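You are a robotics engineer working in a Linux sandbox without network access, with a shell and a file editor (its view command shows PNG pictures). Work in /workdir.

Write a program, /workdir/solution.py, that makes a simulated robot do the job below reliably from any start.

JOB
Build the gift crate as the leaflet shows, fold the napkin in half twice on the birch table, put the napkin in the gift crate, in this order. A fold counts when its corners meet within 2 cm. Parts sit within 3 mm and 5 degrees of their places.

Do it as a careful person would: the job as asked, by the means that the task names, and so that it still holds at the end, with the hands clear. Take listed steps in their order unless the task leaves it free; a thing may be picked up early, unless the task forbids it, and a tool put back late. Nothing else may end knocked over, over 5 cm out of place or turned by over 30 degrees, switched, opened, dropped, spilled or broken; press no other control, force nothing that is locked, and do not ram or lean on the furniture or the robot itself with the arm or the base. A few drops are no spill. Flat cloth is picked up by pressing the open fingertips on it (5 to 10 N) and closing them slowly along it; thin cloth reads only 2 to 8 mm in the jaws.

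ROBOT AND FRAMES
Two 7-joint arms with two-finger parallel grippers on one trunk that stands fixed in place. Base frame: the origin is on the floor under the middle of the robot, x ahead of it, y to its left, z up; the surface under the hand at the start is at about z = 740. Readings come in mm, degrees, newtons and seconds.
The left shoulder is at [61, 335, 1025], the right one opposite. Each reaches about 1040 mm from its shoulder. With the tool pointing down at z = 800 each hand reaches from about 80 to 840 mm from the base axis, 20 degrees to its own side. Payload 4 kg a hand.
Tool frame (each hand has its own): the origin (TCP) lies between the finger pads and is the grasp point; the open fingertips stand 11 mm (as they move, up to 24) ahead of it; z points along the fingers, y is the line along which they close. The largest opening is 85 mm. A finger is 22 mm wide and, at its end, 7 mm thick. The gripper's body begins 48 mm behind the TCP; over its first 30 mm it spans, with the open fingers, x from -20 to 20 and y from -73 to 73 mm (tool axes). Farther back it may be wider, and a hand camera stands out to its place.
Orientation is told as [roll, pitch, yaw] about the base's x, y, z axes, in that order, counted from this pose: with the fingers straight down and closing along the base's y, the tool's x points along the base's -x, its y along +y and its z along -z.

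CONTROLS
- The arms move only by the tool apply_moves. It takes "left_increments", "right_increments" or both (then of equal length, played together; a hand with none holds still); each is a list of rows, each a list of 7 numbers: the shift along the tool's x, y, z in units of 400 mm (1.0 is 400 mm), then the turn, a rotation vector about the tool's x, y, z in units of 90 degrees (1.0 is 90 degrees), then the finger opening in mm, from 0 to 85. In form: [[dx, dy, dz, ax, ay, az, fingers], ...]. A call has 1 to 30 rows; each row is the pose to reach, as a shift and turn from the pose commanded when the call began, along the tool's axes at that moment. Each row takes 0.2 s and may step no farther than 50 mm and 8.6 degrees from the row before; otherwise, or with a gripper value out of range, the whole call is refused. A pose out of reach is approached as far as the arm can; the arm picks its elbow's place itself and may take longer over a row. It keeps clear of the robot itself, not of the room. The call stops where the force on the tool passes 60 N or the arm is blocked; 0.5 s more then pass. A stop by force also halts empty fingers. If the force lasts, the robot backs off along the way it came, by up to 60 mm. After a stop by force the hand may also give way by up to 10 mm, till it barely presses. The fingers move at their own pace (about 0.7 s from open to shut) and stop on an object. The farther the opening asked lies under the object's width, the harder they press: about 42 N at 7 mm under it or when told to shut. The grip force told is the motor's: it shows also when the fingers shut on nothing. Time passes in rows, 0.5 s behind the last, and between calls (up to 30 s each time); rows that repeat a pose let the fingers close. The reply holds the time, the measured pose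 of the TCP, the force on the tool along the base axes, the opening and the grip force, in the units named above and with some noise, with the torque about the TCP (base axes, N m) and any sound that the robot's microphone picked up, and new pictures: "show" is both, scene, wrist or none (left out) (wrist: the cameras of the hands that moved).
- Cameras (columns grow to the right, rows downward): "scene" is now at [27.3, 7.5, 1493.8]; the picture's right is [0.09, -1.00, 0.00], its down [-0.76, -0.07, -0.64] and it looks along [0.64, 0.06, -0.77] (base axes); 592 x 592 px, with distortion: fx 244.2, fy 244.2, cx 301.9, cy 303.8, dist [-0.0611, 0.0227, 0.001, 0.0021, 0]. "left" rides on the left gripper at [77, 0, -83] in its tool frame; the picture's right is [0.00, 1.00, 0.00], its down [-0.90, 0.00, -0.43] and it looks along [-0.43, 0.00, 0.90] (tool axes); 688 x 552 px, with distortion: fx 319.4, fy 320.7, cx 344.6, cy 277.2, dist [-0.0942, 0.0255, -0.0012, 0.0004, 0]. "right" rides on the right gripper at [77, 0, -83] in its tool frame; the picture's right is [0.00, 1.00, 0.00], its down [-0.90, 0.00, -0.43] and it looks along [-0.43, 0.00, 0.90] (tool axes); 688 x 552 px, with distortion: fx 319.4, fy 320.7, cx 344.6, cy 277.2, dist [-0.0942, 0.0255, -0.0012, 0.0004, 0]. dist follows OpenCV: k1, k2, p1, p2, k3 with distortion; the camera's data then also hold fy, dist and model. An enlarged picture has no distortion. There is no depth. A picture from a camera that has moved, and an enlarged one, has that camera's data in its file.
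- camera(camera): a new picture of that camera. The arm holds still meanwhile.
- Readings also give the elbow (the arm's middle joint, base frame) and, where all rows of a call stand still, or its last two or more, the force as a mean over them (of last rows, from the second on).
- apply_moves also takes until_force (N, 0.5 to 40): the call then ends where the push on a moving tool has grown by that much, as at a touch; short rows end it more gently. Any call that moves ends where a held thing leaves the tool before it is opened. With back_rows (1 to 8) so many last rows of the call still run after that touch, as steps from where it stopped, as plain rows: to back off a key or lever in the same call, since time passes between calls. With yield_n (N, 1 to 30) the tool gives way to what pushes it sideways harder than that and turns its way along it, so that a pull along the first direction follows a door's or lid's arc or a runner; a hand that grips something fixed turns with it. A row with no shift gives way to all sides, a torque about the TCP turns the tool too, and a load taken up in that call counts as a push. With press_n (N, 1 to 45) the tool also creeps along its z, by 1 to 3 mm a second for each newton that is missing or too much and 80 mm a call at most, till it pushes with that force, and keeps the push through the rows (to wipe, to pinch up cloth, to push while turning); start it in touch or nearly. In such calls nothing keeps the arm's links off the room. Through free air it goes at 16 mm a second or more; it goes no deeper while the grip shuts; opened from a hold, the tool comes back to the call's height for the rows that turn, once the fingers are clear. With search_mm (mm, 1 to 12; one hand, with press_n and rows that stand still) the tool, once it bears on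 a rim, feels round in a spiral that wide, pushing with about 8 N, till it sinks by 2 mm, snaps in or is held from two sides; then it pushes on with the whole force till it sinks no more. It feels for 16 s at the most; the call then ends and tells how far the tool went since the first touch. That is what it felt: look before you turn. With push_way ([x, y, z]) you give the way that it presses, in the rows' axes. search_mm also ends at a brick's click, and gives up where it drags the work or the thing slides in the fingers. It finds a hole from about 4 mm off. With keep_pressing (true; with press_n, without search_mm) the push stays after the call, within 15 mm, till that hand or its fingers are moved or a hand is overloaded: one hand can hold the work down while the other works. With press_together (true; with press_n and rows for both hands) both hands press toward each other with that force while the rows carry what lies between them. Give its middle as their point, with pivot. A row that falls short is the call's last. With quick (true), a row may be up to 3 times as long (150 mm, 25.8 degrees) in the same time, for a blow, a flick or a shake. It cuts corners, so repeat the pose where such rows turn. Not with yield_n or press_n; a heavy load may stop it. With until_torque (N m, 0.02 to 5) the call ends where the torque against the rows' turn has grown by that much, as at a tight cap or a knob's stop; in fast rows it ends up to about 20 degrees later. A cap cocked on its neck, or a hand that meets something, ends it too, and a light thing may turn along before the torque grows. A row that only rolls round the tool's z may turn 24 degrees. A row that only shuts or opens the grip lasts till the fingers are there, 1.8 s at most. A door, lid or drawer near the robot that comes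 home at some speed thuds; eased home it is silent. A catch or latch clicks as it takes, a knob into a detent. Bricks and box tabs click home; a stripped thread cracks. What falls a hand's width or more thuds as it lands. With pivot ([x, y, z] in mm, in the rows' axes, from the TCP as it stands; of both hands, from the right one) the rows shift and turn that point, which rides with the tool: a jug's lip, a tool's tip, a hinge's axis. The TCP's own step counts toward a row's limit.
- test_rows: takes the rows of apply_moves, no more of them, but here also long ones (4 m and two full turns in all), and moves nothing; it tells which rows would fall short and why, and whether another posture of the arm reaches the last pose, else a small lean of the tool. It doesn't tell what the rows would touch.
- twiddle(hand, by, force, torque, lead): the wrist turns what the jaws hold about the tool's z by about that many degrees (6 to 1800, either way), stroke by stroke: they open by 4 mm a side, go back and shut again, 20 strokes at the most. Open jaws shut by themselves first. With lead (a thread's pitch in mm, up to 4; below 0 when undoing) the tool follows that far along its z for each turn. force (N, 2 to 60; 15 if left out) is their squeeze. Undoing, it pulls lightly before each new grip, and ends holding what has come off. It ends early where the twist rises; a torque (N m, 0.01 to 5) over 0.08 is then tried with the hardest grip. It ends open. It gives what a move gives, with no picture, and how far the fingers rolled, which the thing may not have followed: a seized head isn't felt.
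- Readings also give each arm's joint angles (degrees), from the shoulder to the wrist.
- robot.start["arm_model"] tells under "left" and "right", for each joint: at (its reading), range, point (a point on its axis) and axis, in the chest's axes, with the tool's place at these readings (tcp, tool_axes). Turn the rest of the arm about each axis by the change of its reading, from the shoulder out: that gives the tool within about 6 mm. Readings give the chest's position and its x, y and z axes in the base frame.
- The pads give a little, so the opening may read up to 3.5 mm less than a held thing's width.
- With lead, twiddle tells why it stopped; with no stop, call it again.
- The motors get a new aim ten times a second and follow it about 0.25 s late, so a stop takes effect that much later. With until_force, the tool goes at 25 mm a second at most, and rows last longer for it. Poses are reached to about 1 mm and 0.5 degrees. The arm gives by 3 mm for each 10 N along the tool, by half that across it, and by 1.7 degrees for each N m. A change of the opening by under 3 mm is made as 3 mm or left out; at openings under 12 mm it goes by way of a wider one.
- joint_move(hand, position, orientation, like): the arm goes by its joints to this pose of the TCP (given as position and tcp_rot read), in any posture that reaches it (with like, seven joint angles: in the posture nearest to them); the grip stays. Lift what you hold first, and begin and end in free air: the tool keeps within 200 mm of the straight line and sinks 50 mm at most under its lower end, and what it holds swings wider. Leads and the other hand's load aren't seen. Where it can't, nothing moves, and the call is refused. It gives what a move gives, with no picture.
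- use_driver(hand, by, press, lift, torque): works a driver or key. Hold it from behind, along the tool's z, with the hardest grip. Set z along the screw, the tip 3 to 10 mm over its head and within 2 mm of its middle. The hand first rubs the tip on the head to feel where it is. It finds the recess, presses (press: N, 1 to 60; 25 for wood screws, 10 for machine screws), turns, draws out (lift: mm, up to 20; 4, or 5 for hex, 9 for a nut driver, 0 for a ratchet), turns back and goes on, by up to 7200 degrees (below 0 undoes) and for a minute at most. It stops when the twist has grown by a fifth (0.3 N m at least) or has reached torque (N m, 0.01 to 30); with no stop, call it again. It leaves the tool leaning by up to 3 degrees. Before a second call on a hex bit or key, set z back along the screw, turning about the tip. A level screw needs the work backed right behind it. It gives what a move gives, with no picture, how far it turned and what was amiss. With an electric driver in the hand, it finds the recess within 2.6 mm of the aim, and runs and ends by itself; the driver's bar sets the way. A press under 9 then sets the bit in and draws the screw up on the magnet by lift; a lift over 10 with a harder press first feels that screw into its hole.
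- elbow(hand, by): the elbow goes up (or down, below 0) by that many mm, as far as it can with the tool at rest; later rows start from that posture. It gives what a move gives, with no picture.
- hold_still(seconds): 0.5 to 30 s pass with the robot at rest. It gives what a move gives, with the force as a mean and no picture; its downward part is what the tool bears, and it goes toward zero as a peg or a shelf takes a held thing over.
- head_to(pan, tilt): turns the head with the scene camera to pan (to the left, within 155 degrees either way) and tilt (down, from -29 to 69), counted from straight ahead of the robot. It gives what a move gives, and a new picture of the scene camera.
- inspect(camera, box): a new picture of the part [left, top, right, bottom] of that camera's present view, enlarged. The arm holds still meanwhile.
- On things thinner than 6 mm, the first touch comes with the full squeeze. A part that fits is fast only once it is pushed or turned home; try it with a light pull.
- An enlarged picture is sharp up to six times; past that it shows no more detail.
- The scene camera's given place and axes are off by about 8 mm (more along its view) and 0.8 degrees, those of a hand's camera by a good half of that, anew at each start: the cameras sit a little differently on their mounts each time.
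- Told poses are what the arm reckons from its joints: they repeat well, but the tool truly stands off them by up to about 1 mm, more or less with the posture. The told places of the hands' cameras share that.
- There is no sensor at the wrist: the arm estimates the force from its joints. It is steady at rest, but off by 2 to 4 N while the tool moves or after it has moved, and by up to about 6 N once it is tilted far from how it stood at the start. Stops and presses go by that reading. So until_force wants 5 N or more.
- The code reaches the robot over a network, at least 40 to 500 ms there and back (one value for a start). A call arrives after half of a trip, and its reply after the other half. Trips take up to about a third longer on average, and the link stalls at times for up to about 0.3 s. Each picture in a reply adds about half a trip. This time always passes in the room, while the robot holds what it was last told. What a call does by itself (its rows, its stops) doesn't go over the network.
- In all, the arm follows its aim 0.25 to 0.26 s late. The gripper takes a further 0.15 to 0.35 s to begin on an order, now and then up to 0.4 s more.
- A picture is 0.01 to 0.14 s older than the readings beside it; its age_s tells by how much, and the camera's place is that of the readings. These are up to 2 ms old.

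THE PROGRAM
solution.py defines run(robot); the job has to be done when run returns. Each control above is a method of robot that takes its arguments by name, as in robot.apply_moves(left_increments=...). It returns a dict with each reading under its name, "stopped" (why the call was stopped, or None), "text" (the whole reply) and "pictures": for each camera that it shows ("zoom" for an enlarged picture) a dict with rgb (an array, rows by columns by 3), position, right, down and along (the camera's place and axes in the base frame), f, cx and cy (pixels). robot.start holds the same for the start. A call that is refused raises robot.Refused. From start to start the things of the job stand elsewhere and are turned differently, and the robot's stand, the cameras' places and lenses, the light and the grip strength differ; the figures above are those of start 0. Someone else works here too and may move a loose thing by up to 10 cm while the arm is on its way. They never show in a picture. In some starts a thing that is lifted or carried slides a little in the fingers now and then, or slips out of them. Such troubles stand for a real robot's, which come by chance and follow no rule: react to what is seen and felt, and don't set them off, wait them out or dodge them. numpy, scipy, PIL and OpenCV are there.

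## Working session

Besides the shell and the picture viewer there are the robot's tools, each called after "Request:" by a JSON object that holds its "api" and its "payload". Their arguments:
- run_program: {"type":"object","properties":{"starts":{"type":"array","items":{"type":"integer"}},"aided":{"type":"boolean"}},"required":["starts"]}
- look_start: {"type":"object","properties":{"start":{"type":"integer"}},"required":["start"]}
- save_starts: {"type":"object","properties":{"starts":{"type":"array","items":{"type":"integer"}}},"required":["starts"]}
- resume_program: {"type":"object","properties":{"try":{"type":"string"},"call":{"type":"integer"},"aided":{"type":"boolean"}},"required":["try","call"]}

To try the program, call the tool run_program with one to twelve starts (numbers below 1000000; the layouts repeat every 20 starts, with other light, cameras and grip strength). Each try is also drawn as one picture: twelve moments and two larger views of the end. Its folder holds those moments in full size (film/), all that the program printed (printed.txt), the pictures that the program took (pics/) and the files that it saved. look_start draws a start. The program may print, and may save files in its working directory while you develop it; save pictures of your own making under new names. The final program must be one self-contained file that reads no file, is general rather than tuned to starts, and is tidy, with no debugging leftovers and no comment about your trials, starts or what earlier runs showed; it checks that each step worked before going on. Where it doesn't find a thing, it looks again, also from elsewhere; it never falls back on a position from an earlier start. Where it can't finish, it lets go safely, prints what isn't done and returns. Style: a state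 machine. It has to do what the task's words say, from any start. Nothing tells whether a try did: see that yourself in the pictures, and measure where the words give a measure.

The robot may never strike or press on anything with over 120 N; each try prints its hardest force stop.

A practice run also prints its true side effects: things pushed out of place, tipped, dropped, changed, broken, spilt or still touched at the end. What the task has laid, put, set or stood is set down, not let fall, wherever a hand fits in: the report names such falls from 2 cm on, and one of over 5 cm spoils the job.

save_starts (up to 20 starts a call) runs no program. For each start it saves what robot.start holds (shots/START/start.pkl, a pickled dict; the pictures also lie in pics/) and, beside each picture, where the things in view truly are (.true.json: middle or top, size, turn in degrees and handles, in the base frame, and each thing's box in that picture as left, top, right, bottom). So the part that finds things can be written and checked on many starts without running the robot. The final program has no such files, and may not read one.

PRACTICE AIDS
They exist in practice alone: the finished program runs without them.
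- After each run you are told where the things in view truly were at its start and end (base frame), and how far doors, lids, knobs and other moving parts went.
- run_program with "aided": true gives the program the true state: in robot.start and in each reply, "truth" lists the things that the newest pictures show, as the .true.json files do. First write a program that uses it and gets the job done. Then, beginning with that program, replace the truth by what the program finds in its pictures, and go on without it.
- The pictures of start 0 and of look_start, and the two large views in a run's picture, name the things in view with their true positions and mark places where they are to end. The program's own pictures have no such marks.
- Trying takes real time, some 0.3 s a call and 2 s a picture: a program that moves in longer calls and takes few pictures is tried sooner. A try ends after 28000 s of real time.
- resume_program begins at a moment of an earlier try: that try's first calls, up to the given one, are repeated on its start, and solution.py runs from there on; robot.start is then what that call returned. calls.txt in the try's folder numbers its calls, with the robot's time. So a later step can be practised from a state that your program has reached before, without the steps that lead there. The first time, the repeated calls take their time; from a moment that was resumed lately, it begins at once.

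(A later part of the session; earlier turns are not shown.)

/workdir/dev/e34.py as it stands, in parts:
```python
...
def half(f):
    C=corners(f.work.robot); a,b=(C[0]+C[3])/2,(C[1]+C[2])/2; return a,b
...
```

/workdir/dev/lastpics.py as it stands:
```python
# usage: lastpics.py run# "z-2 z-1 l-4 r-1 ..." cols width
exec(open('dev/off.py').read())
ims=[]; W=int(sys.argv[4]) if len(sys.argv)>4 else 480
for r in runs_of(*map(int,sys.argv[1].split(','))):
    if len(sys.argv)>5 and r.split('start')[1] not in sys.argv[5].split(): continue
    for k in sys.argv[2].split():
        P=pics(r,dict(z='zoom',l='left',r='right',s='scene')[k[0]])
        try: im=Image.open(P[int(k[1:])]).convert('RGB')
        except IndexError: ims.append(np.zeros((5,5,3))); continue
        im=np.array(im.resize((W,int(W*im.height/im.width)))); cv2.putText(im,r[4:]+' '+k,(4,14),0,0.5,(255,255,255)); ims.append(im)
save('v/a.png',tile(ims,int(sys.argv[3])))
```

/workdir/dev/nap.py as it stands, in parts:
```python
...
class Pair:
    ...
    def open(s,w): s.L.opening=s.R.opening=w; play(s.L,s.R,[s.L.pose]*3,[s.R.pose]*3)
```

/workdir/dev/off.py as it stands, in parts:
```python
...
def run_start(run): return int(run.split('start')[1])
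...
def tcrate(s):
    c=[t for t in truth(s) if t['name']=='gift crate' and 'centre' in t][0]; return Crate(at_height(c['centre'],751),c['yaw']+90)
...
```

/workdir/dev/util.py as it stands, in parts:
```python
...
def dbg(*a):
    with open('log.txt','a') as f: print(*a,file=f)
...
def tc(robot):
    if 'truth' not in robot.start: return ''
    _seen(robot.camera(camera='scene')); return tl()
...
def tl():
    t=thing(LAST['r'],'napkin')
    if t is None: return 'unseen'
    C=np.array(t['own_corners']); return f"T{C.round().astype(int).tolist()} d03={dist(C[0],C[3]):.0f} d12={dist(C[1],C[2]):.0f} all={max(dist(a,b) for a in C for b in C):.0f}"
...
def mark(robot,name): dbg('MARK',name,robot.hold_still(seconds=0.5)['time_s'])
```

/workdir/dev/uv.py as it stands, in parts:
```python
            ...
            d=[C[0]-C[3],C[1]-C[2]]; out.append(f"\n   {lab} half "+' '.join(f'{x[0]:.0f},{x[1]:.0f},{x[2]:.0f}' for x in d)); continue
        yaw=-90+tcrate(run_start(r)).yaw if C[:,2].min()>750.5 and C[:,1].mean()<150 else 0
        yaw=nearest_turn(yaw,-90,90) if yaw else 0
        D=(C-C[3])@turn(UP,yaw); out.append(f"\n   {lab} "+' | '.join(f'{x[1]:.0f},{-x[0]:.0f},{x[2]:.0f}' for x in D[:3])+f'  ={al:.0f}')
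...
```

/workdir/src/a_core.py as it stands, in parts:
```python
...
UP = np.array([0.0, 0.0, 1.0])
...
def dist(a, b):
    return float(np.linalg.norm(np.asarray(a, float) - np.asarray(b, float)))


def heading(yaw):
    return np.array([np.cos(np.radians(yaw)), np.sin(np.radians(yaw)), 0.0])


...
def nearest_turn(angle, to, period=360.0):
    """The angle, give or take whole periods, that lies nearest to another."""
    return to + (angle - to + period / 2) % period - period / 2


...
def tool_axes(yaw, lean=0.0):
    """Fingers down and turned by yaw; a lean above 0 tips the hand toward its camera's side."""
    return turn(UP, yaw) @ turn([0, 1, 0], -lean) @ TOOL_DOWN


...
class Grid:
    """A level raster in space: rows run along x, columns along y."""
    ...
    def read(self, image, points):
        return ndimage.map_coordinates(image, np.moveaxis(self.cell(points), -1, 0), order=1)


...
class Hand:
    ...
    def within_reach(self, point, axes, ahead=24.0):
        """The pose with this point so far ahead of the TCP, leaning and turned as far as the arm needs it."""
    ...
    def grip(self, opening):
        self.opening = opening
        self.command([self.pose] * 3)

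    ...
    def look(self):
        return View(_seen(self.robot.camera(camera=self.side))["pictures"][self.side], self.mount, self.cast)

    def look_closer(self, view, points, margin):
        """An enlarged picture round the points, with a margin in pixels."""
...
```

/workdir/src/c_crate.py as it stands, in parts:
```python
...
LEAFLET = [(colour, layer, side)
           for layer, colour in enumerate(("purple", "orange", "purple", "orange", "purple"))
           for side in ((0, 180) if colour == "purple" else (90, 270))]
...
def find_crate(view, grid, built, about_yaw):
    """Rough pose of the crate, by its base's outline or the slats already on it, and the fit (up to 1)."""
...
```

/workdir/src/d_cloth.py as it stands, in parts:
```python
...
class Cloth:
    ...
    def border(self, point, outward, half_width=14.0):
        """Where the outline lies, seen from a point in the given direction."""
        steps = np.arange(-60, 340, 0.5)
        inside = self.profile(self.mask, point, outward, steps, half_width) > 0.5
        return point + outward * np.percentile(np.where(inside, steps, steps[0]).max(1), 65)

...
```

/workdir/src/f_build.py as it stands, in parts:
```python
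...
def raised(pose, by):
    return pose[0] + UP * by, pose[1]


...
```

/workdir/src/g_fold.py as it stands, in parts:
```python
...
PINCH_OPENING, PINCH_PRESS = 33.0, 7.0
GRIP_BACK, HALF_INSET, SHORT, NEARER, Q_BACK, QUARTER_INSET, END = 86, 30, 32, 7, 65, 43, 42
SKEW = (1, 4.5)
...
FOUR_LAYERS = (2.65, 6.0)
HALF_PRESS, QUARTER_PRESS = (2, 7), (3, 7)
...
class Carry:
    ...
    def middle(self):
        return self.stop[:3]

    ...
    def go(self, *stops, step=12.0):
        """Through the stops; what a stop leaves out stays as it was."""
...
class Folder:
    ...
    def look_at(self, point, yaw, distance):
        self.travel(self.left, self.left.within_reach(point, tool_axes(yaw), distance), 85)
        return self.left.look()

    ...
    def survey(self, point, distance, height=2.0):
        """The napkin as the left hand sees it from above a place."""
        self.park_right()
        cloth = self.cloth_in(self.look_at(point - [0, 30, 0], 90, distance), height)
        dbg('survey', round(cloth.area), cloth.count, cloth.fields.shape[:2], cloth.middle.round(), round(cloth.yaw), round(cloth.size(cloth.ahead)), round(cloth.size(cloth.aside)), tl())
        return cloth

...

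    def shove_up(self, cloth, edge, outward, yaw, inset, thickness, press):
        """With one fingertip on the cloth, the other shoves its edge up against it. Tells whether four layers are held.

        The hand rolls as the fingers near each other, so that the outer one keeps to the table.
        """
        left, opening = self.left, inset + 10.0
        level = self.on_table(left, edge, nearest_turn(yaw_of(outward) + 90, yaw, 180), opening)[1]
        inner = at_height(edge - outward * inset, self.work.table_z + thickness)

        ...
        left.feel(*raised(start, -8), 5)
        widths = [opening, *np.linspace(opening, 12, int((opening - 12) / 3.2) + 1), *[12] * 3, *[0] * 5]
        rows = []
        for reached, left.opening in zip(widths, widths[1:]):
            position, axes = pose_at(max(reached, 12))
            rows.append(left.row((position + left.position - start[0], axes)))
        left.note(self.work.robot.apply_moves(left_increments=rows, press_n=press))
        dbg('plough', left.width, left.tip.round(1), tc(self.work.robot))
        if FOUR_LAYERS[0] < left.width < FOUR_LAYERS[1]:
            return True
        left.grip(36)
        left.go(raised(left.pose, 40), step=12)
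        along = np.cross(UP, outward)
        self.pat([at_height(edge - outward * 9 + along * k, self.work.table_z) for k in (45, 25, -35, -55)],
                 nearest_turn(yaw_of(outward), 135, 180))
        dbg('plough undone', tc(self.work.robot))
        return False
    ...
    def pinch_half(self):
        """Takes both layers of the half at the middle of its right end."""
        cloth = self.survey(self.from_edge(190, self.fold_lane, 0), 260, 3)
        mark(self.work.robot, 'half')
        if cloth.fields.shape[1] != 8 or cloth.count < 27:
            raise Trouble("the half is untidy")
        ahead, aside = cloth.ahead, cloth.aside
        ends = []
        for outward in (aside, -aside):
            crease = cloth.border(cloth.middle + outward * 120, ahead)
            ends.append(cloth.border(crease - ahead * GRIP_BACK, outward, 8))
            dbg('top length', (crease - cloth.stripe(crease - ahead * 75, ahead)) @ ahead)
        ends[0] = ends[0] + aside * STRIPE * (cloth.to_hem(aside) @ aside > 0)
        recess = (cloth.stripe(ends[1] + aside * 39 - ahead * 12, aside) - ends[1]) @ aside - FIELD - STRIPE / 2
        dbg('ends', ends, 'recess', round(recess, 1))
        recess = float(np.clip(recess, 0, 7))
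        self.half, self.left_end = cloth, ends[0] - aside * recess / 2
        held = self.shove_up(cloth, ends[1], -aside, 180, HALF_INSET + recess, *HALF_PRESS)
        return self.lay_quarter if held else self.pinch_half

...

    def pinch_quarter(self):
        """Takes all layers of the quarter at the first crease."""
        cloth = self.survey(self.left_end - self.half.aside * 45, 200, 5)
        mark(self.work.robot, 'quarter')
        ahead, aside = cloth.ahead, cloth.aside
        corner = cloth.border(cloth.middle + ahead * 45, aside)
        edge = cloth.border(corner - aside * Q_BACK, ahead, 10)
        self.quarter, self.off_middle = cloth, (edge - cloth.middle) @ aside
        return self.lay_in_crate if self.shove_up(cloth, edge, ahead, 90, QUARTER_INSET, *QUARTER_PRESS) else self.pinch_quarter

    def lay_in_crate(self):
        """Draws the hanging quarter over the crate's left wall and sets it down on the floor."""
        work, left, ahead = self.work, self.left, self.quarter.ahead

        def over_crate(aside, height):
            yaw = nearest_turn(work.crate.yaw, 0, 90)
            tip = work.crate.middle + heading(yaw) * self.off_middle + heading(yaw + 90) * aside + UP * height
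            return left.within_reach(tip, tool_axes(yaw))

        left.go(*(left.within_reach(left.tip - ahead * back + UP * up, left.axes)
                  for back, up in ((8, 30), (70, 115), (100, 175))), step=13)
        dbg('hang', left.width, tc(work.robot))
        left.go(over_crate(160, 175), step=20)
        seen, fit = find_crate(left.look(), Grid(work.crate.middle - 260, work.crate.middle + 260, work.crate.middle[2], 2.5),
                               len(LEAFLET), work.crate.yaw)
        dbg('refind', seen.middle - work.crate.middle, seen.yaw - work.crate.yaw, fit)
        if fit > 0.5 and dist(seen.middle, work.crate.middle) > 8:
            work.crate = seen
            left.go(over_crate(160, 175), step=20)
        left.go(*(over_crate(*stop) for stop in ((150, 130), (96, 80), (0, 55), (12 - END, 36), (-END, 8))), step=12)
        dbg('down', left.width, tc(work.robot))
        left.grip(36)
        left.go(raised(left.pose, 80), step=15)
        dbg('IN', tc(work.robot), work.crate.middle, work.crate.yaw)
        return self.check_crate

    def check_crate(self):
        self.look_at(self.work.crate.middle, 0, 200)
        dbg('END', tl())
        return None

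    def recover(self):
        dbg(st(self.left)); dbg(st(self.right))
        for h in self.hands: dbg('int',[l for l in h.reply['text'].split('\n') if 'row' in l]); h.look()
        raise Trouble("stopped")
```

```bash
cd /workdir; cat runs/121_*/log.txt | tail -n +6 | cut -c1-260; rm -f v/a.png; python3 dev/lastpics.py 121 "l-2 z0 z1 l-1" 2 520
```

```text
survey 22879 16 (4, 4) [392. 382. 745.] 3 152 147 T[[322, 451, 742], [314, 458, 742], [315, 450, 746], [324, 449, 741]] d03=3 d12=9 all=13
still 0 0
plough 7.6 [391.1 345.4 742.1] T[[320, 448, 742], [312, 455, 742], [313, 445, 746], [322, 446, 741]] d03=3 d12=11 all=13
hang 6.8 T[[331, 448, 794], [325, 461, 794], [324, 459, 811], [335, 443, 793]] d03=6 d12=17 all=26
hang 6.8 T[[354, 122, 802], [349, 140, 801], [348, 139, 818], [358, 116, 801]] d03=7 d12=17 all=30
down 6.8 T[[348, 36, 753], [348, 42, 755], [343, 27, 759], [351, 34, 752]] d03=4 d12=16 all=16
END T[[347, 36, 753], [348, 42, 755], [342, 27, 759], [351, 34, 752]] d03=5 d12=17 all=17
```

View /workdir/v/a.png

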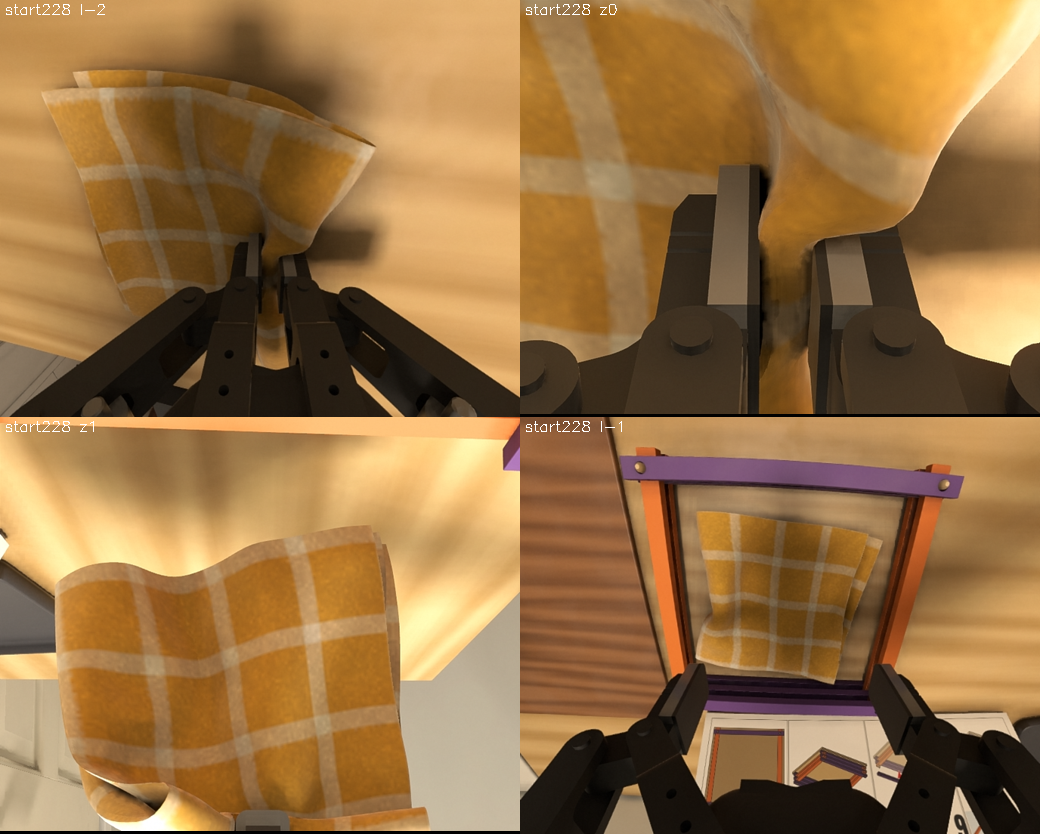

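```bash
cd /workdir; cp src/g_fold.py keep/g_fold_113.py; python3 - <<'E'
s=open('src/g_fold.py').read()
a=s.index("    def pinch_quarter(self):"); b=s.index("    def recover(self):")
s=s[:a]+'''    def pinch_quarter(self):
        """Takes all layers of the quarter at the second crease, which is stiff enough to keep it flat in the air."""
        cloth = self.survey(self.left_end - self.half.aside * 45, 200, 5)
        mark(self.work.robot, 'quarter')
        ahead, aside = cloth.ahead, cloth.aside
        corner = cloth.border(cloth.middle - aside * 45, ahead)
        edge = cloth.border(corner - ahead * Q_BACK, -aside, 10)
        self.quarter, self.off_middle = cloth, (edge - cloth.middle) @ ahead
        held = self.shove_up(cloth, edge, -aside, 180, QUARTER_INSET, *QUARTER_PRESS, (2.65, 14))
        return self.lay_in_crate if held else self.pinch_quarter

    def lay_in_crate(self):
        """Draws the hanging quarter over the crate's left wall and sets it down on the floor."""
        work, left, aside = self.work, self.left, self.quarter.aside

        def over_crate(beside, height):
            yaw = nearest_turn(work.crate.yaw, 0, 90)
            tip = work.crate.middle + heading(yaw) * self.off_middle + heading(yaw + 90) * beside + UP * height
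            return left.within_reach(tip, tool_axes(yaw + 180))

        left.go(*(left.within_reach(left.tip + aside * back + UP * up, left.axes)
                  for back, up in ((8, 30), (70, 115), (100, 175))), step=13)
        dbg('hang', left.width, tc(work.robot))
        left.go(over_crate(160, 175), step=20)
        seen, fit = find_crate(left.look(), Grid(work.crate.middle - 260, work.crate.middle + 260, work.crate.middle[2], 2.5),
                               len(LEAFLET), work.crate.yaw)
        dbg('refind', seen.middle - work.crate.middle, seen.yaw - work.crate.yaw, fit)
        if fit > 0.5 and dist(seen.middle, work.crate.middle) > 12:
            work.crate = seen
            left.go(over_crate(160, 175), step=20)
        left.go(*(over_crate(*stop) for stop in ((150, 130), (96, 80), (0, 55), (12 - END, 36), (-END, 8))), step=12)
        dbg('down', left.width, tc(work.robot))
        left.grip(36)
        left.go(raised(left.pose, 80), step=15)
        dbg('IN', tc(work.robot), work.crate.middle, work.crate.yaw)
        return self.check_crate

    def check_crate(self):
        crate = self.work.crate
        self.look_at(crate.middle, 90, 200)
        dbg('END', tl())
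        corner = crate.middle + heading(nearest_turn(crate.yaw, 0, 90) + 135) * 100
        view = self.look_at(corner, 135, 60)
        self.left.look_closer(view, np.array([corner - [40, 40, 0], corner + [40, 40, 0]]), 0)
        return None

'''+s[b:]
s=s.replace("def shove_up(self, cloth, edge, outward, yaw, inset, thickness, press):","def shove_up(self, cloth, edge, outward, yaw, inset, thickness, press, widths_ok):")
s=s.replace("if FOUR_LAYERS[0] < left.width < FOUR_LAYERS[1]:","if widths_ok[0] < left.width < widths_ok[1]:")
s=s.replace("HALF_INSET + recess, *HALF_PRESS)","HALF_INSET + recess, *HALF_PRESS, FOUR_LAYERS)")
s=s.replace("= 86, 30, 32, 7, 65, 43, 42","= 86, 30, 32, 2, 76, 43, 43")
open('src/g_fold.py','w').write(s)
u=open('dev/uv.py').read()
u=u.replace("yaw=-90+tcrate(run_start(r)).yaw if","yaw=tcrate(run_start(r)).yaw if").replace("nearest_turn(yaw,-90,90)","nearest_turn(yaw,0,90)")
open('dev/uv.py','w').write(u)
E
bash dev/full "ORDER=[12,13,14,15,16,17,18,19,0,1,2,3]; VARS=[dict(QUARTER_INSET=43,Q_BACK=76),dict(QUARTER_INSET=34,Q_BACK=76),dict(QUARTER_INSET=43,Q_BACK=92)]"
```

```text
(no output)
```

Request:
{"api": "run_program", "payload": {"starts": [232,233,234,235,236,237,238,239,240,241,242,243], "aided": true}}

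```text
start 232: the program ran to its end; ended at 303 s after 219 calls; force stops 0; side effects: none; picture: runs/122_start232/film.png
truly, at the start (base frame, mm): gift crate middle [473.0, -202.0, 770.0], turned -87.0 degrees; purple slat middle [287.0, -407.0, 752.0], turned -96.0 degrees; purple slat middle [334.0, -470.0, 752.0], turned -90.0 degrees; orange slat middle [762.0, -470.0, 744.0], turned 105.0 degrees; orange slat middle [547.0, -470.0, 752.0], turned -90.0 degrees; purple slat middle [369.0, -472.0, 752.0], turned -90.0 degrees; purple slat middle [405.0, -468.0, 752.0], turned -90.0 degrees; orange slat middle [582.0, -472.0, 752.0], turned -90.0 degrees; orange slat middle [618.0, -468.0, 752.0], turned -90.0 degrees; purple slat middle [440.0, -470.0, 752.0], turned -90.0 degrees; purple slat middle [476.0, -472.0, 752.0], turned -90.0 degrees; napkin middle [662.0, 291.0, 759.0], its own corners [[573.0, 372.0, 745.0], [594.0, 192.0, 756.0], [748.0, 205.0, 745.0], [733.0, 386.0, 745.0]], 30% lying open; birch table top [548.0, -50.0, 740.0], turned -90.0 degrees; gift crate top [473.0, -202.0, 751.0], turned -87.0 degrees; slat board middle [458.0, -470.0, 744.0], turned -90.0 degrees; crate leaflet middle [723.0, -96.0, 873.0], turned -92.0 degrees
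truly, at the end (base frame, mm): gift crate middle [473.0, -202.0, 770.0], turned -87.0 degrees; purple slat middle [287.0, -407.0, 752.0], turned -96.0 degrees; purple slat middle [334.0, -470.0, 752.0], turned -90.0 degrees; orange slat middle [762.0, -470.0, 744.0], turned 105.0 degrees; orange slat middle [468.0, -99.0, 764.0], turned -177.0 degrees; purple slat middle [370.0, -208.0, 773.0], turned -87.0 degrees; purple slat middle [577.0, -196.0, 773.0], turned -87.0 degrees; orange slat middle [479.0, -306.0, 764.0], turned -177.0 degrees; orange slat middle [469.0, -98.0, 782.0], turned -177.0 degrees; purple slat middle [370.0, -208.0, 755.0], turned -87.0 degrees; purple slat middle [577.0, -197.0, 755.0], turned -87.0 degrees; napkin middle [662.0, 291.0, 759.0], its own corners [[573.0, 372.0, 745.0], [594.0, 192.0, 756.0], [748.0, 205.0, 745.0], [733.0, 386.0, 745.0]], 30% lying open; birch table top [548.0, -50.0, 740.0], turned -90.0 degrees; gift crate top [473.0, -202.0, 751.0], turned -87.0 degrees; slat board middle [458.0, -470.0, 744.0], turned -90.0 degrees; crate leaflet middle [723.0, -96.0, 873.0], turned -92.0 degrees
Not finished: recover keeps failing; 7 of 10 slats are in place.

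start 233: the program ran to its end; ended at 874 s after 448 calls; force stops 0; side effects: none; picture: runs/122_start233/film.png
truly, at the start (base frame, mm): gift crate middle [437.0, -53.0, 770.0], turned -92.0 degrees; purple slat middle [298.0, -445.0, 752.0], turned -91.0 degrees; purple slat middle [334.0, -370.0, 752.0], turned -90.0 degrees; orange slat middle [511.0, -368.0, 752.0], turned -90.0 degrees; orange slat middle [547.0, -370.0, 752.0], turned -90.0 degrees; purple slat middle [369.0, -372.0, 752.0], turned -90.0 degrees; purple slat middle [405.0, -368.0, 752.0], turned -90.0 degrees; orange slat middle [582.0, -372.0, 752.0], turned -90.0 degrees; orange slat middle [626.0, -350.0, 752.0], turned 93.0 degrees; purple slat middle [440.0, -370.0, 752.0], turned -90.0 degrees; purple slat middle [476.0, -372.0, 752.0], turned -90.0 degrees; napkin middle [700.0, 406.0, 759.0], its own corners [[664.0, 521.0, 745.0], [593.0, 354.0, 756.0], [733.0, 289.0, 745.0], [809.0, 453.0, 745.0]], 30% lying open; birch table top [548.0, 50.0, 740.0], turned -90.0 degrees; gift crate top [437.0, -53.0, 751.0], turned -92.0 degrees; slat board middle [458.0, -370.0, 744.0], turned -90.0 degrees; crate leaflet middle [714.0, 4.0, 873.0], turned -93.0 degrees
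truly, at the end (base frame, mm): gift crate middle [438.0, -53.0, 770.0], turned -92.0 degrees; purple slat middle [541.0, -57.0, 791.0], turned -92.0 degrees; purple slat middle [334.0, -50.0, 791.0], turned -92.0 degrees; orange slat middle [440.0, 51.0, 764.0], turned 178.0 degrees; orange slat middle [435.0, -157.0, 764.0], turned 178.0 degrees; purple slat middle [542.0, -56.0, 773.0], turned -92.0 degrees; purple slat middle [334.0, -51.0, 773.0], turned -92.0 degrees; orange slat middle [441.0, 50.0, 782.0], turned 178.0 degrees; orange slat middle [435.0, -157.0, 782.0], turned -1.0 degrees; purple slat middle [541.0, -57.0, 755.0], turned -92.0 degrees; purple slat middle [334.0, -51.0, 755.0], turned -92.0 degrees; napkin middle [437.0, -53.0, 756.0], its own corners [[355.0, 17.0, 753.0], [366.0, 30.0, 756.0], [366.0, 22.0, 761.0], [370.0, 26.0, 755.0]], 24% lying open; birch table top [548.0, 50.0, 740.0], turned -90.0 degrees; gift crate top [438.0, -53.0, 751.0], turned -92.0 degrees; slat board middle [458.0, -370.0, 744.0], turned -90.0 degrees; crate leaflet middle [714.0, 4.0, 873.0], turned -93.0 degrees
The crate is built and the folded napkin lies in it.

start 234: the program ran to its end; ended at 564 s after 344 calls; force stops 0; side effects: none; picture: runs/122_start234/film.png
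truly, at the start (base frame, mm): gift crate middle [502.0, -185.0, 770.0], turned -80.0 degrees; purple slat middle [348.0, -468.0, 752.0], turned -90.0 degrees; purple slat middle [384.0, -470.0, 752.0], turned -90.0 degrees; orange slat middle [561.0, -468.0, 752.0], turned -90.0 degrees; orange slat middle [597.0, -470.0, 752.0], turned -90.0 degrees; purple slat middle [419.0, -472.0, 752.0], turned -90.0 degrees; purple slat middle [455.0, -468.0, 752.0], turned -90.0 degrees; orange slat middle [733.0, -479.0, 744.0], turned -98.0 degrees; orange slat middle [668.0, -468.0, 752.0], turned -90.0 degrees; purple slat middle [490.0, -470.0, 752.0], turned -90.0 degrees; purple slat middle [526.0, -472.0, 752.0], turned -90.0 degrees; napkin middle [757.0, 267.0, 759.0], its own corners [[659.0, 336.0, 745.0], [704.0, 160.0, 756.0], [855.0, 194.0, 745.0], [815.0, 371.0, 745.0]], 30% lying open; birch table top [598.0, -50.0, 740.0], turned -90.0 degrees; gift crate top [502.0, -185.0, 751.0], turned -80.0 degrees; slat board middle [508.0, -470.0, 744.0], turned -90.0 degrees; crate leaflet middle [766.0, -105.0, 873.0], turned -91.0 degrees
truly, at the end (base frame, mm): gift crate middle [502.0, -186.0, 770.0], turned -81.0 degrees; purple slat middle [605.0, -169.0, 791.0], turned -81.0 degrees; purple slat middle [400.0, -202.0, 773.0], turned -81.0 degrees; orange slat middle [486.0, -83.0, 764.0], turned -171.0 degrees; orange slat middle [519.0, -288.0, 764.0], turned -171.0 degrees; purple slat middle [605.0, -170.0, 773.0], turned -81.0 degrees; purple slat middle [400.0, -202.0, 755.0], turned -81.0 degrees; orange slat middle [519.0, -288.0, 782.0], turned -171.0 degrees; orange slat middle [486.0, -84.0, 782.0], turned -171.0 degrees; purple slat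 middle [606.0, -169.0, 755.0], turned -81.0 degrees; purple slat middle [452.0, -193.0, 755.0], turned -80.0 degrees; napkin middle [757.0, 267.0, 759.0], its own corners [[659.0, 336.0, 745.0], [704.0, 160.0, 756.0], [855.0, 194.0, 745.0], [815.0, 371.0, 745.0]], 30% lying open; birch table top [598.0, -50.0, 740.0], turned -90.0 degrees; gift crate top [502.0, -186.0, 751.0], turned -81.0 degrees; crate leaflet middle [766.0, -105.0, 873.0], turned -91.0 degrees
Not finished: choose_slat keeps failing; 9 of 10 slats are in place.

start 235: the program ran to its end; ended at 657 s after 441 calls; force stops 0; side effects: none; picture: runs/122_start235/film.png
truly, at the start (base frame, mm): gift crate middle [433.0, -24.0, 770.0], turned -86.0 degrees; purple slat middle [302.0, -312.0, 752.0], turned -93.0 degrees; purple slat middle [337.0, -316.0, 752.0], turned -93.0 degrees; orange slat middle [515.0, -322.0, 752.0], turned -93.0 degrees; orange slat middle [550.0, -326.0, 752.0], turned -93.0 degrees; purple slat middle [373.0, -320.0, 752.0], turned -93.0 degrees; purple slat middle [408.0, -317.0, 752.0], turned -93.0 degrees; orange slat middle [585.0, -330.0, 752.0], turned -93.0 degrees; orange slat middle [655.0, -403.0, 749.0], turned -78.0 degrees; purple slat middle [444.0, -321.0, 752.0], turned -93.0 degrees; purple slat middle [479.0, -325.0, 752.0], turned -93.0 degrees; napkin middle [700.0, 444.0, 759.0], its own corners [[596.0, 504.0, 745.0], [657.0, 332.0, 756.0], [804.0, 380.0, 745.0], [748.0, 552.0, 745.0]], 30% lying open; birch table top [548.0, 100.0, 740.0], turned -90.0 degrees; gift crate top [433.0, -24.0, 751.0], turned -86.0 degrees; slat board middle [461.0, -322.0, 744.0], turned -93.0 degrees; crate leaflet middle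 [726.0, 45.0, 873.0], turned -90.0 degrees
truly, at the end (base frame, mm): gift crate middle [434.0, -24.0, 770.0], turned -86.0 degrees; purple slat middle [331.0, -32.0, 791.0], turned -86.0 degrees; purple slat middle [538.0, -16.0, 791.0], turned -86.0 degrees; orange slat middle [426.0, 80.0, 764.0], turned -176.0 degrees; orange slat middle [442.0, -127.0, 764.0], turned -176.0 degrees; purple slat middle [331.0, -32.0, 773.0], turned -86.0 degrees; purple slat middle [538.0, -15.0, 773.0], turned -86.0 degrees; orange slat middle [426.0, 79.0, 782.0], turned -176.0 degrees; orange slat middle [442.0, -128.0, 782.0], turned -176.0 degrees; purple slat middle [538.0, -15.0, 755.0], turned -86.0 degrees; purple slat middle [330.0, -32.0, 755.0], turned -86.0 degrees; napkin middle [435.0, -27.0, 755.0], its own corners [[356.0, 51.0, 755.0], [356.0, 51.0, 756.0], [354.0, 33.0, 759.0], [359.0, 51.0, 753.0]], 25% lying open; gift crate top [434.0, -24.0, 751.0], turned -86.0 degrees; slat board middle [461.0, -322.0, 744.0], turned -93.0 degrees; crate leaflet middle [726.0, 45.0, 873.0], turned -90.0 degrees
The crate is built and the folded napkin lies in it.

start 236: the program ran to its end; ended at 718 s after 438 calls; force stops 0; side effects: none; picture: runs/122_start236/film.png
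truly, at the start (base frame, mm): gift crate middle [396.0, -196.0, 770.0], turned -86.0 degrees; purple slat middle [248.0, -468.0, 752.0], turned -90.0 degrees; purple slat middle [284.0, -470.0, 752.0], turned -90.0 degrees; orange slat middle [461.0, -468.0, 752.0], turned -90.0 degrees; orange slat middle [497.0, -470.0, 752.0], turned -90.0 degrees; purple slat middle [319.0, -472.0, 752.0], turned -90.0 degrees; purple slat middle [355.0, -468.0, 752.0], turned -90.0 degrees; orange slat middle [532.0, -472.0, 752.0], turned -90.0 degrees; orange slat middle [643.0, -469.0, 749.0], turned 128.0 degrees; purple slat middle [390.0, -470.0, 752.0], turned -90.0 degrees; purple slat middle [426.0, -472.0, 752.0], turned -90.0 degrees; napkin middle [638.0, 325.0, 759.0], its own corners [[566.0, 421.0, 745.0], [554.0, 240.0, 756.0], [708.0, 225.0, 745.0], [725.0, 406.0, 745.0]], 30% lying open; birch table top [498.0, -50.0, 740.0], turned -90.0 degrees; gift crate top [396.0, -196.0, 751.0], turned -86.0 degrees; slat board middle [408.0, -470.0, 744.0], turned -90.0 degrees; crate leaflet middle [657.0, -97.0, 873.0], turned -94.0 degrees
truly, at the end (base frame, mm): gift crate middle [396.0, -197.0, 770.0], turned -86.0 degrees; purple slat middle [293.0, -205.0, 791.0], turned 94.0 degrees; purple slat middle [500.0, -188.0, 791.0], turned -86.0 degrees; orange slat middle [388.0, -93.0, 764.0], turned -176.0 degrees; orange slat middle [404.0, -301.0, 764.0], turned -176.0 degrees; purple slat middle [293.0, -205.0, 773.0], turned -86.0 degrees; purple slat middle [499.0, -188.0, 773.0], turned -86.0 degrees; orange slat middle [389.0, -93.0, 782.0], turned -176.0 degrees; orange slat middle [404.0, -300.0, 782.0], turned 4.0 degrees; purple slat middle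 [292.0, -205.0, 755.0], turned -86.0 degrees; purple slat middle [500.0, -188.0, 755.0], turned -86.0 degrees; napkin middle [353.0, 336.0, 750.0], its own corners [[352.0, 468.0, 741.0], [243.0, 232.0, 745.0], [433.0, 351.0, 741.0], [326.0, 399.0, 751.0]], 34% lying open; birch table top [498.0, -50.0, 740.0], turned -90.0 degrees; gift crate top [396.0, -197.0, 751.0], turned -86.0 degrees; slat board middle [408.0, -470.0, 744.0], turned -90.0 degrees; napkin tray middle [639.0, 324.0, 748.0], turned -93.0 degrees
Not finished: the half is untidy; 10 of 10 slats are in place.

start 237: the program ran to its end; ended at 820 s after 519 calls; force stops 0; side effects: none; picture: runs/122_start237/film.png
truly, at the start (base frame, mm): gift crate middle [406.0, -103.0, 770.0], turned -93.0 degrees; purple slat middle [252.0, -412.0, 752.0], turned -90.0 degrees; purple slat middle [287.0, -414.0, 752.0], turned -90.0 degrees; orange slat middle [465.0, -413.0, 752.0], turned -90.0 degrees; orange slat middle [500.0, -415.0, 752.0], turned -90.0 degrees; purple slat middle [323.0, -416.0, 752.0], turned -90.0 degrees; purple slat middle [358.0, -412.0, 752.0], turned -90.0 degrees; orange slat middle [536.0, -417.0, 752.0], turned -90.0 degrees; orange slat middle [571.0, -413.0, 752.0], turned -90.0 degrees; purple slat middle [394.0, -414.0, 752.0], turned -90.0 degrees; purple slat middle [429.0, -417.0, 752.0], turned -90.0 degrees; napkin middle [630.0, 402.0, 759.0], its own corners [[590.0, 515.0, 745.0], [524.0, 346.0, 756.0], [666.0, 286.0, 745.0], [737.0, 453.0, 745.0]], 30% lying open; birch table top [498.0, 0.0, 740.0], turned -90.0 degrees; gift crate top [406.0, -103.0, 751.0], turned -93.0 degrees; slat board middle [412.0, -414.0, 744.0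], turned -90.0 degrees; crate leaflet middle [646.0, -44.0, 873.0], turned -89.0 degrees
truly, at the end (base frame, mm): gift crate middle [406.0, -104.0, 770.0], turned -93.0 degrees; purple slat middle [302.0, -98.0, 791.0], turned -93.0 degrees; purple slat middle [510.0, -109.0, 791.0], turned 87.0 degrees; orange slat middle [412.0, 0.0, 764.0], turned 177.0 degrees; orange slat middle [401.0, -208.0, 764.0], turned 177.0 degrees; purple slat middle [303.0, -99.0, 773.0], turned -93.0 degrees; purple slat middle [510.0, -109.0, 773.0], turned -93.0 degrees; orange slat middle [412.0, -1.0, 782.0], turned 177.0 degrees; orange slat middle [400.0, -208.0, 782.0], turned 177.0 degrees; purple slat middle [510.0, -109.0, 755.0], turned -93.0 degrees; purple slat middle [303.0, -98.0, 755.0], turned -93.0 degrees; napkin middle [408.0, -105.0, 757.0], its own corners [[333.0, -21.0, 754.0], [338.0, -23.0, 755.0], [333.0, -40.0, 759.0], [334.0, -22.0, 753.0]], 25% lying open; birch table top [498.0, 0.0, 740.0], turned -90.0 degrees; gift crate top [406.0, -104.0, 751.0], turned -93.0 degrees; crate leaflet middle [646.0, -44.0, 873.0], turned -89.0 degrees; slat board middle [412.0, -414.0, 744.0], turned -90.0 degrees
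The crate is built and the folded napkin lies in it.

start 238: the program ran to its end; ended at 815 s after 499 calls; force stops 0; side effects: none; picture: runs/122_start238/film.png
truly, at the start (base frame, mm): gift crate middle [508.0, -194.0, 770.0], turned -94.0 degrees; purple slat middle [347.0, -391.0, 752.0], turned 91.0 degrees; purple slat middle [384.0, -470.0, 752.0], turned -90.0 degrees; orange slat middle [561.0, -468.0, 752.0], turned -90.0 degrees; orange slat middle [597.0, -470.0, 752.0], turned -90.0 degrees; purple slat middle [419.0, -472.0, 752.0], turned -90.0 degrees; purple slat middle [455.0, -468.0, 752.0], turned -90.0 degrees; orange slat middle [632.0, -472.0, 752.0], turned -90.0 degrees; orange slat middle [668.0, -468.0, 752.0], turned -90.0 degrees; purple slat middle [490.0, -470.0, 752.0], turned -90.0 degrees; purple slat middle [526.0, -472.0, 752.0], turned -90.0 degrees; napkin middle [756.0, 280.0, 759.0], its own corners [[660.0, 352.0, 745.0], [700.0, 174.0, 756.0], [852.0, 204.0, 745.0], [817.0, 382.0, 745.0]], 30% lying open; birch table top [598.0, -50.0, 740.0], turned -90.0 degrees; gift crate top [508.0, -194.0, 751.0], turned -94.0 degrees; slat board middle [508.0, -470.0, 744.0], turned -90.0 degrees; crate leaflet middle [766.0, -102.0, 873.0], turned -94.0 degrees
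truly, at the end (base frame, mm): gift crate middle [509.0, -195.0, 770.0], turned -94.0 degrees; purple slat middle [405.0, -188.0, 791.0], turned 86.0 degrees; purple slat middle [613.0, -203.0, 791.0], turned -94.0 degrees; orange slat middle [516.0, -92.0, 764.0], turned -4.0 degrees; orange slat middle [501.0, -299.0, 764.0], turned 176.0 degrees; purple slat middle [405.0, -188.0, 773.0], turned -94.0 degrees; purple slat middle [613.0, -202.0, 773.0], turned -94.0 degrees; orange slat middle [517.0, -92.0, 782.0], turned 176.0 degrees; orange slat middle [501.0, -299.0, 782.0], turned 176.0 degrees; purple slat middle [405.0, -188.0, 755.0], turned -94.0 degrees; purple slat middle [612.0, -203.0, 755.0], turned -94.0 degrees; napkin middle [510.0, -200.0, 756.0], its own corners [[446.0, -110.0, 754.0], [454.0, -107.0, 757.0], [447.0, -124.0, 759.0], [452.0, -109.0, 754.0]], 24% lying open; birch table top [598.0, -50.0, 740.0], turned -90.0 degrees; gift crate top [509.0, -195.0, 751.0], turned -94.0 degrees; crate leaflet middle [766.0, -102.0, 873.0], turned -94.0 degrees; slat board middle [508.0, -470.0, 744.0], turned -90.0 degrees
The crate is built and the folded napkin lies in it.

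start 239: the program ran to its end; ended at 682 s after 454 calls; force stops 0; side effects: none; picture: runs/122_start239/film.png
truly, at the start (base frame, mm): gift crate middle [451.0, -59.0, 770.0], turned -77.0 degrees; purple slat middle [298.0, -368.0, 752.0], turned -90.0 degrees; purple slat middle [334.0, -370.0, 752.0], turned -90.0 degrees; orange slat middle [511.0, -368.0, 752.0], turned -90.0 degrees; orange slat middle [547.0, -370.0, 752.0], turned -90.0 degrees; purple slat middle [369.0, -372.0, 752.0], turned -90.0 degrees; purple slat middle [405.0, -368.0, 752.0], turned -90.0 degrees; orange slat middle [739.0, -352.0, 744.0], turned 67.0 degrees; orange slat middle [602.0, -467.0, 752.0], turned 78.0 degrees; purple slat middle [440.0, -370.0, 752.0], turned -90.0 degrees; purple slat middle [476.0, -372.0, 752.0], turned -90.0 degrees; napkin middle [723.0, 342.0, 759.0], its own corners [[662.0, 445.0, 745.0], [630.0, 266.0, 756.0], [782.0, 235.0, 745.0], [819.0, 413.0, 745.0]], 30% lying open; birch table top [548.0, 50.0, 740.0], turned -90.0 degrees; gift crate top [451.0, -59.0, 751.0], turned -77.0 degrees; slat board middle [458.0, -370.0, 744.0], turned -90.0 degrees; crate leaflet middle [713.0, -3.0, 873.0], turned -87.0 degrees
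truly, at the end (base frame, mm): gift crate middle [451.0, -59.0, 770.0], turned -76.0 degrees; purple slat middle [350.0, -84.0, 791.0], turned 103.0 degrees; purple slat middle [552.0, -35.0, 791.0], turned -76.0 degrees; orange slat middle [427.0, 41.0, 764.0], turned -166.0 degrees; orange slat middle [476.0, -160.0, 764.0], turned -167.0 degrees; purple slat middle [350.0, -84.0, 773.0], turned -77.0 degrees; purple slat middle [552.0, -35.0, 773.0], turned -76.0 degrees; orange slat middle [476.0, -160.0, 782.0], turned 14.0 degrees; orange slat middle [427.0, 41.0, 782.0], turned 13.0 degrees; purple slat middle [552.0, -35.0, 755.0], turned -76.0 degrees; purple slat middle [350.0, -84.0, 755.0], turned -77.0 degrees; napkin middle [457.0, -56.0, 756.0], its own corners [[371.0, 8.0, 757.0], [363.0, 2.0, 756.0], [364.0, -6.0, 758.0], [380.0, 12.0, 756.0]], 25% lying open; birch table top [548.0, 50.0, 740.0], turned -90.0 degrees; gift crate top [451.0, -59.0, 751.0], turned -76.0 degrees; slat board middle [458.0, -370.0, 744.0], turned -90.0 degrees; crate leaflet middle [713.0, -3.0, 873.0], turned -87.0 degrees
The crate is built and the folded napkin lies in it.

start 240: the program ran to its end; ended at 291 s after 214 calls; force stops 0; side effects: none; picture: runs/122_start240/film.png
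truly, at the start (base frame, mm): gift crate middle [453.0, -53.0, 770.0], turned -102.0 degrees; purple slat middle [298.0, -368.0, 752.0], turned -90.0 degrees; purple slat middle [334.0, -370.0, 752.0], turned -90.0 degrees; orange slat middle [511.0, -368.0, 752.0], turned -90.0 degrees; orange slat middle [547.0, -370.0, 752.0], turned -90.0 degrees; purple slat middle [369.0, -372.0, 752.0], turned -90.0 degrees; purple slat middle [405.0, -368.0, 752.0], turned -90.0 degrees; orange slat middle [582.0, -372.0, 752.0], turned -90.0 degrees; orange slat middle [780.0, -375.0, 744.0], turned -71.0 degrees; purple slat middle [440.0, -370.0, 752.0], turned -90.0 degrees; purple slat middle [476.0, -372.0, 752.0], turned -90.0 degrees; napkin middle [671.0, 378.0, 759.0], its own corners [[612.0, 483.0, 745.0], [576.0, 305.0, 756.0], [726.0, 270.0, 745.0], [768.0, 447.0, 745.0]], 30% lying open; birch table top [548.0, 50.0, 740.0], turned -90.0 degrees; gift crate top [453.0, -53.0, 751.0], turned -102.0 degrees; crate leaflet middle [725.0, 7.0, 873.0], turned -91.0 degrees; slat board middle [458.0, -370.0, 744.0], turned -90.0 degrees
truly, at the end (base frame, mm): gift crate middle [454.0, -53.0, 770.0], turned -102.0 degrees; purple slat middle [298.0, -368.0, 752.0], turned -90.0 degrees; purple slat middle [334.0, -370.0, 752.0], turned -90.0 degrees; orange slat middle [475.0, 49.0, 764.0], turned 169.0 degrees; orange slat middle [432.0, -155.0, 764.0], turned 168.0 degrees; purple slat middle [556.0, -74.0, 773.0], turned -102.0 degrees; purple slat middle [352.0, -32.0, 773.0], turned -102.0 degrees; orange slat middle [474.0, 49.0, 782.0], turned 168.0 degrees; orange slat middle [780.0, -375.0, 744.0], turned -71.0 degrees; purple slat middle [556.0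, -74.0, 755.0], turned -102.0 degrees; purple slat middle [352.0, -33.0, 755.0], turned -102.0 degrees; napkin middle [671.0, 378.0, 759.0], its own corners [[612.0, 483.0, 745.0], [576.0, 305.0, 756.0], [726.0, 270.0, 745.0], [768.0, 447.0, 745.0]], 30% lying open; birch table top [548.0, 50.0, 740.0], turned -90.0 degrees; gift crate top [454.0, -53.0, 751.0], turned -102.0 degrees; slat board middle [458.0, -370.0, 744.0], turned -90.0 degrees; napkin tray middle [672.0, 377.0, 748.0], turned -101.0 degrees
Not finished: recover keeps failing; 7 of 10 slats are in place.

start 241: the program ran to its end; ended at 638 s after 374 calls; force stops 0; side effects: none; picture: runs/122_start241/film.png
truly, at the start (base frame, mm): gift crate middle [400.0, -20.0, 770.0], turned -73.0 degrees; purple slat middle [218.0, -189.0, 744.0], turned -89.0 degrees; purple slat middle [284.0, -320.0, 752.0], turned -90.0 degrees; orange slat middle [461.0, -318.0, 752.0], turned -90.0 degrees; orange slat middle [497.0, -320.0, 752.0], turned -90.0 degrees; purple slat middle [319.0, -322.0, 752.0], turned -90.0 degrees; purple slat middle [355.0, -318.0, 752.0], turned -90.0 degrees; orange slat middle [636.0, -317.0, 744.0], turned -90.0 degrees; orange slat middle [568.0, -318.0, 752.0], turned -90.0 degrees; purple slat middle [390.0, -320.0, 752.0], turned -90.0 degrees; purple slat middle [426.0, -322.0, 752.0], turned -90.0 degrees; napkin middle [614.0, 462.0, 759.0], its own corners [[556.0, 567.0, 745.0], [519.0, 389.0, 756.0], [669.0, 353.0, 745.0], [712.0, 530.0, 745.0]], 30% lying open; birch table top [498.0, 100.0, 740.0], turned -90.0 degrees; gift crate top [400.0, -20.0, 751.0], turned -73.0 degrees; slat board middle [408.0, -320.0, 744.0],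 turned -90.0 degrees; crate leaflet middle [669.0, 36.0, 873.0], turned -91.0 degrees
truly, at the end (base frame, mm): gift crate middle [395.0, -22.0, 770.0], turned -75.0 degrees; purple slat middle [218.0, -189.0, 744.0], turned -89.0 degrees; purple slat middle [284.0, -320.0, 752.0], turned -90.0 degrees; orange slat middle [461.0, -318.0, 752.0], turned -90.0 degrees; orange slat middle [497.0, -320.0, 752.0], turned -90.0 degrees; purple slat middle [295.0, -49.0, 773.0], turned -75.0 degrees; purple slat middle [295.0, -49.0, 764.0], turned -75.0 degrees; orange slat middle [636.0, -317.0, 744.0], turned -90.0 degrees; orange slat middle [568.0, -318.0, 752.0], turned -90.0 degrees; purple slat middle [494.0, 5.0, 755.0], turned -75.0 degrees; purple slat middle [294.0, -49.0, 755.0], turned -75.0 degrees; napkin middle [614.0, 462.0, 759.0], its own corners [[556.0, 567.0, 745.0], [519.0, 389.0, 756.0], [669.0, 353.0, 745.0], [712.0, 530.0, 745.0]], 30% lying open; birch table top [498.0, 100.0, 740.0], turned -90.0 degrees; gift crate top [395.0, -22.0, 751.0], turned -75.0 degrees; crate leaflet middle [669.0, 36.0, 873.0], turned -91.0 degrees; napkin tray middle [615.0, 461.0, 748.0], turned -101.0 degrees
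Not finished: choose_slat keeps failing; 1 of 10 slats are in place.

start 242: the program ran to its end; ended at 787 s after 477 calls; force stops 0; side effects: none; picture: runs/122_start242/film.png
truly, at the start (base frame, mm): gift crate middle [412.0, -24.0, 770.0], turned -102.0 degrees; purple slat middle [248.0, -318.0, 752.0], turned -90.0 degrees; purple slat middle [284.0, -320.0, 752.0], turned -90.0 degrees; orange slat middle [461.0, -318.0, 752.0], turned -90.0 degrees; orange slat middle [673.0, -325.0, 744.0], turned 87.0 degrees; purple slat middle [319.0, -322.0, 752.0], turned -90.0 degrees; purple slat middle [355.0, -318.0, 752.0], turned -90.0 degrees; orange slat middle [532.0, -322.0, 752.0], turned -90.0 degrees; orange slat middle [568.0, -318.0, 752.0], turned -90.0 degrees; purple slat middle [390.0, -320.0, 752.0], turned -90.0 degrees; purple slat middle [426.0, -322.0, 752.0], turned -90.0 degrees; napkin middle [661.0, 436.0, 759.0], its own corners [[597.0, 538.0, 745.0], [570.0, 358.0, 756.0], [722.0, 331.0, 745.0], [754.0, 509.0, 745.0]], 30% lying open; birch table top [498.0, 100.0, 740.0], turned -90.0 degrees; gift crate top [412.0, -24.0, 751.0], turned -102.0 degrees; slat board middle [408.0, -320.0, 744.0], turned -90.0 degrees; crate leaflet middle [676.0, 55.0, 873.0], turned -90.0 degrees
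truly, at the end (base frame, mm): gift crate middle [412.0, -24.0, 770.0], turned -102.0 degrees; purple slat middle [310.0, -3.0, 791.0], turned -102.0 degrees; purple slat middle [514.0, -45.0, 791.0], turned -102.0 degrees; orange slat middle [433.0, 79.0, 764.0], turned 168.0 degrees; orange slat middle [391.0, -125.0, 782.0], turned -12.0 degrees; purple slat middle [310.0, -2.0, 773.0], turned -102.0 degrees; purple slat middle [514.0, -45.0, 773.0], turned -102.0 degrees; orange slat middle [390.0, -125.0, 764.0], turned 168.0 degrees; orange slat middle [433.0, 78.0, 782.0], turned 168.0 degrees; purple slat middle [514.0, -45.0, 755.0], turned -102.0 degrees; purple slat middle [310.0, -2.0, 755.0], turned -102.0 degrees; napkin middle [411.0, -25.0, 755.0], its own corners [[343.0, 63.0, 753.0], [355.0, 68.0, 756.0], [351.0, 58.0, 760.0], [347.0, 62.0, 752.0]], 25% lying open; birch table top [498.0, 100.0, 740.0], turned -90.0 degrees; gift crate top [412.0, -24.0, 751.0], turned -102.0 degrees; crate leaflet middle [676.0, 55.0, 873.0], turned -90.0 degrees; slat board middle [408.0, -320.0, 744.0], turned -90.0 degrees
The crate is built and the folded napkin lies in it.

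start 243: the program ran to its end; ended at 725 s after 463 calls; force stops 0; side effects: none; picture: runs/122_start243/film.png
truly, at the start (base frame, mm): gift crate middle [391.0, -134.0, 770.0], turned -84.0 degrees; purple slat middle [248.0, -418.0, 752.0], turned -90.0 degrees; purple slat middle [284.0, -420.0, 752.0], turned -90.0 degrees; orange slat middle [461.0, -418.0, 752.0], turned -90.0 degrees; orange slat middle [497.0, -420.0, 752.0], turned -90.0 degrees; purple slat middle [319.0, -422.0, 752.0], turned -90.0 degrees; purple slat middle [355.0, -418.0, 752.0], turned -90.0 degrees; orange slat middle [532.0, -422.0, 752.0], turned -90.0 degrees; orange slat middle [685.0, -449.0, 744.0], turned -71.0 degrees; purple slat middle [390.0, -420.0, 752.0], turned -90.0 degrees; purple slat middle [426.0, -422.0, 752.0], turned -90.0 degrees; napkin middle [671.0, 365.0, 759.0], its own corners [[601.0, 463.0, 745.0], [585.0, 281.0, 756.0], [739.0, 264.0, 745.0], [760.0, 444.0, 745.0]], 30% lying open; birch table top [498.0, 0.0, 740.0], turned -90.0 degrees; gift crate top [391.0, -134.0, 751.0], turned -84.0 degrees; crate leaflet middle [649.0, -48.0, 873.0], turned -90.0 degrees; slat board middle [408.0, -420.0, 744.0], turned -90.0 degrees
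truly, at the end (base frame, mm): gift crate middle [391.0, -134.0, 770.0], turned -84.0 degrees; purple slat middle [287.0, -145.0, 791.0], turned -84.0 degrees; purple slat middle [495.0, -123.0, 791.0], turned 96.0 degrees; orange slat middle [379.0, -30.0, 764.0], turned -174.0 degrees; orange slat middle [402.0, -237.0, 764.0], turned -174.0 degrees; purple slat middle [494.0, -123.0, 773.0], turned -84.0 degrees; purple slat middle [287.0, -145.0, 773.0], turned -84.0 degrees; orange slat middle [380.0, -31.0, 782.0], turned -174.0 degrees; orange slat middle [402.0, -238.0, 782.0], turned -174.0 degrees; purple slat middle [494.0, -123.0, 755.0], turned -84.0 degrees; purple slat middle [287.0, -146.0, 755.0], turned -84.0 degrees; napkin middle [391.0, -134.0, 756.0], its own corners [[296.0, -63.0, 754.0], [308.0, -62.0, 758.0], [323.0, -76.0, 758.0], [306.0, -63.0, 754.0]], 25% lying open; birch table top [498.0, 0.0, 740.0], turned -90.0 degrees; gift crate top [391.0, -134.0, 751.0], turned -84.0 degrees; slat board middle [408.0, -420.0, 744.0], turned -90.0 degrees; crate leaflet middle [649.0, -48.0, 873.0], turned -90.0 degrees
The crate is built and the folded napkin lies in it.
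```

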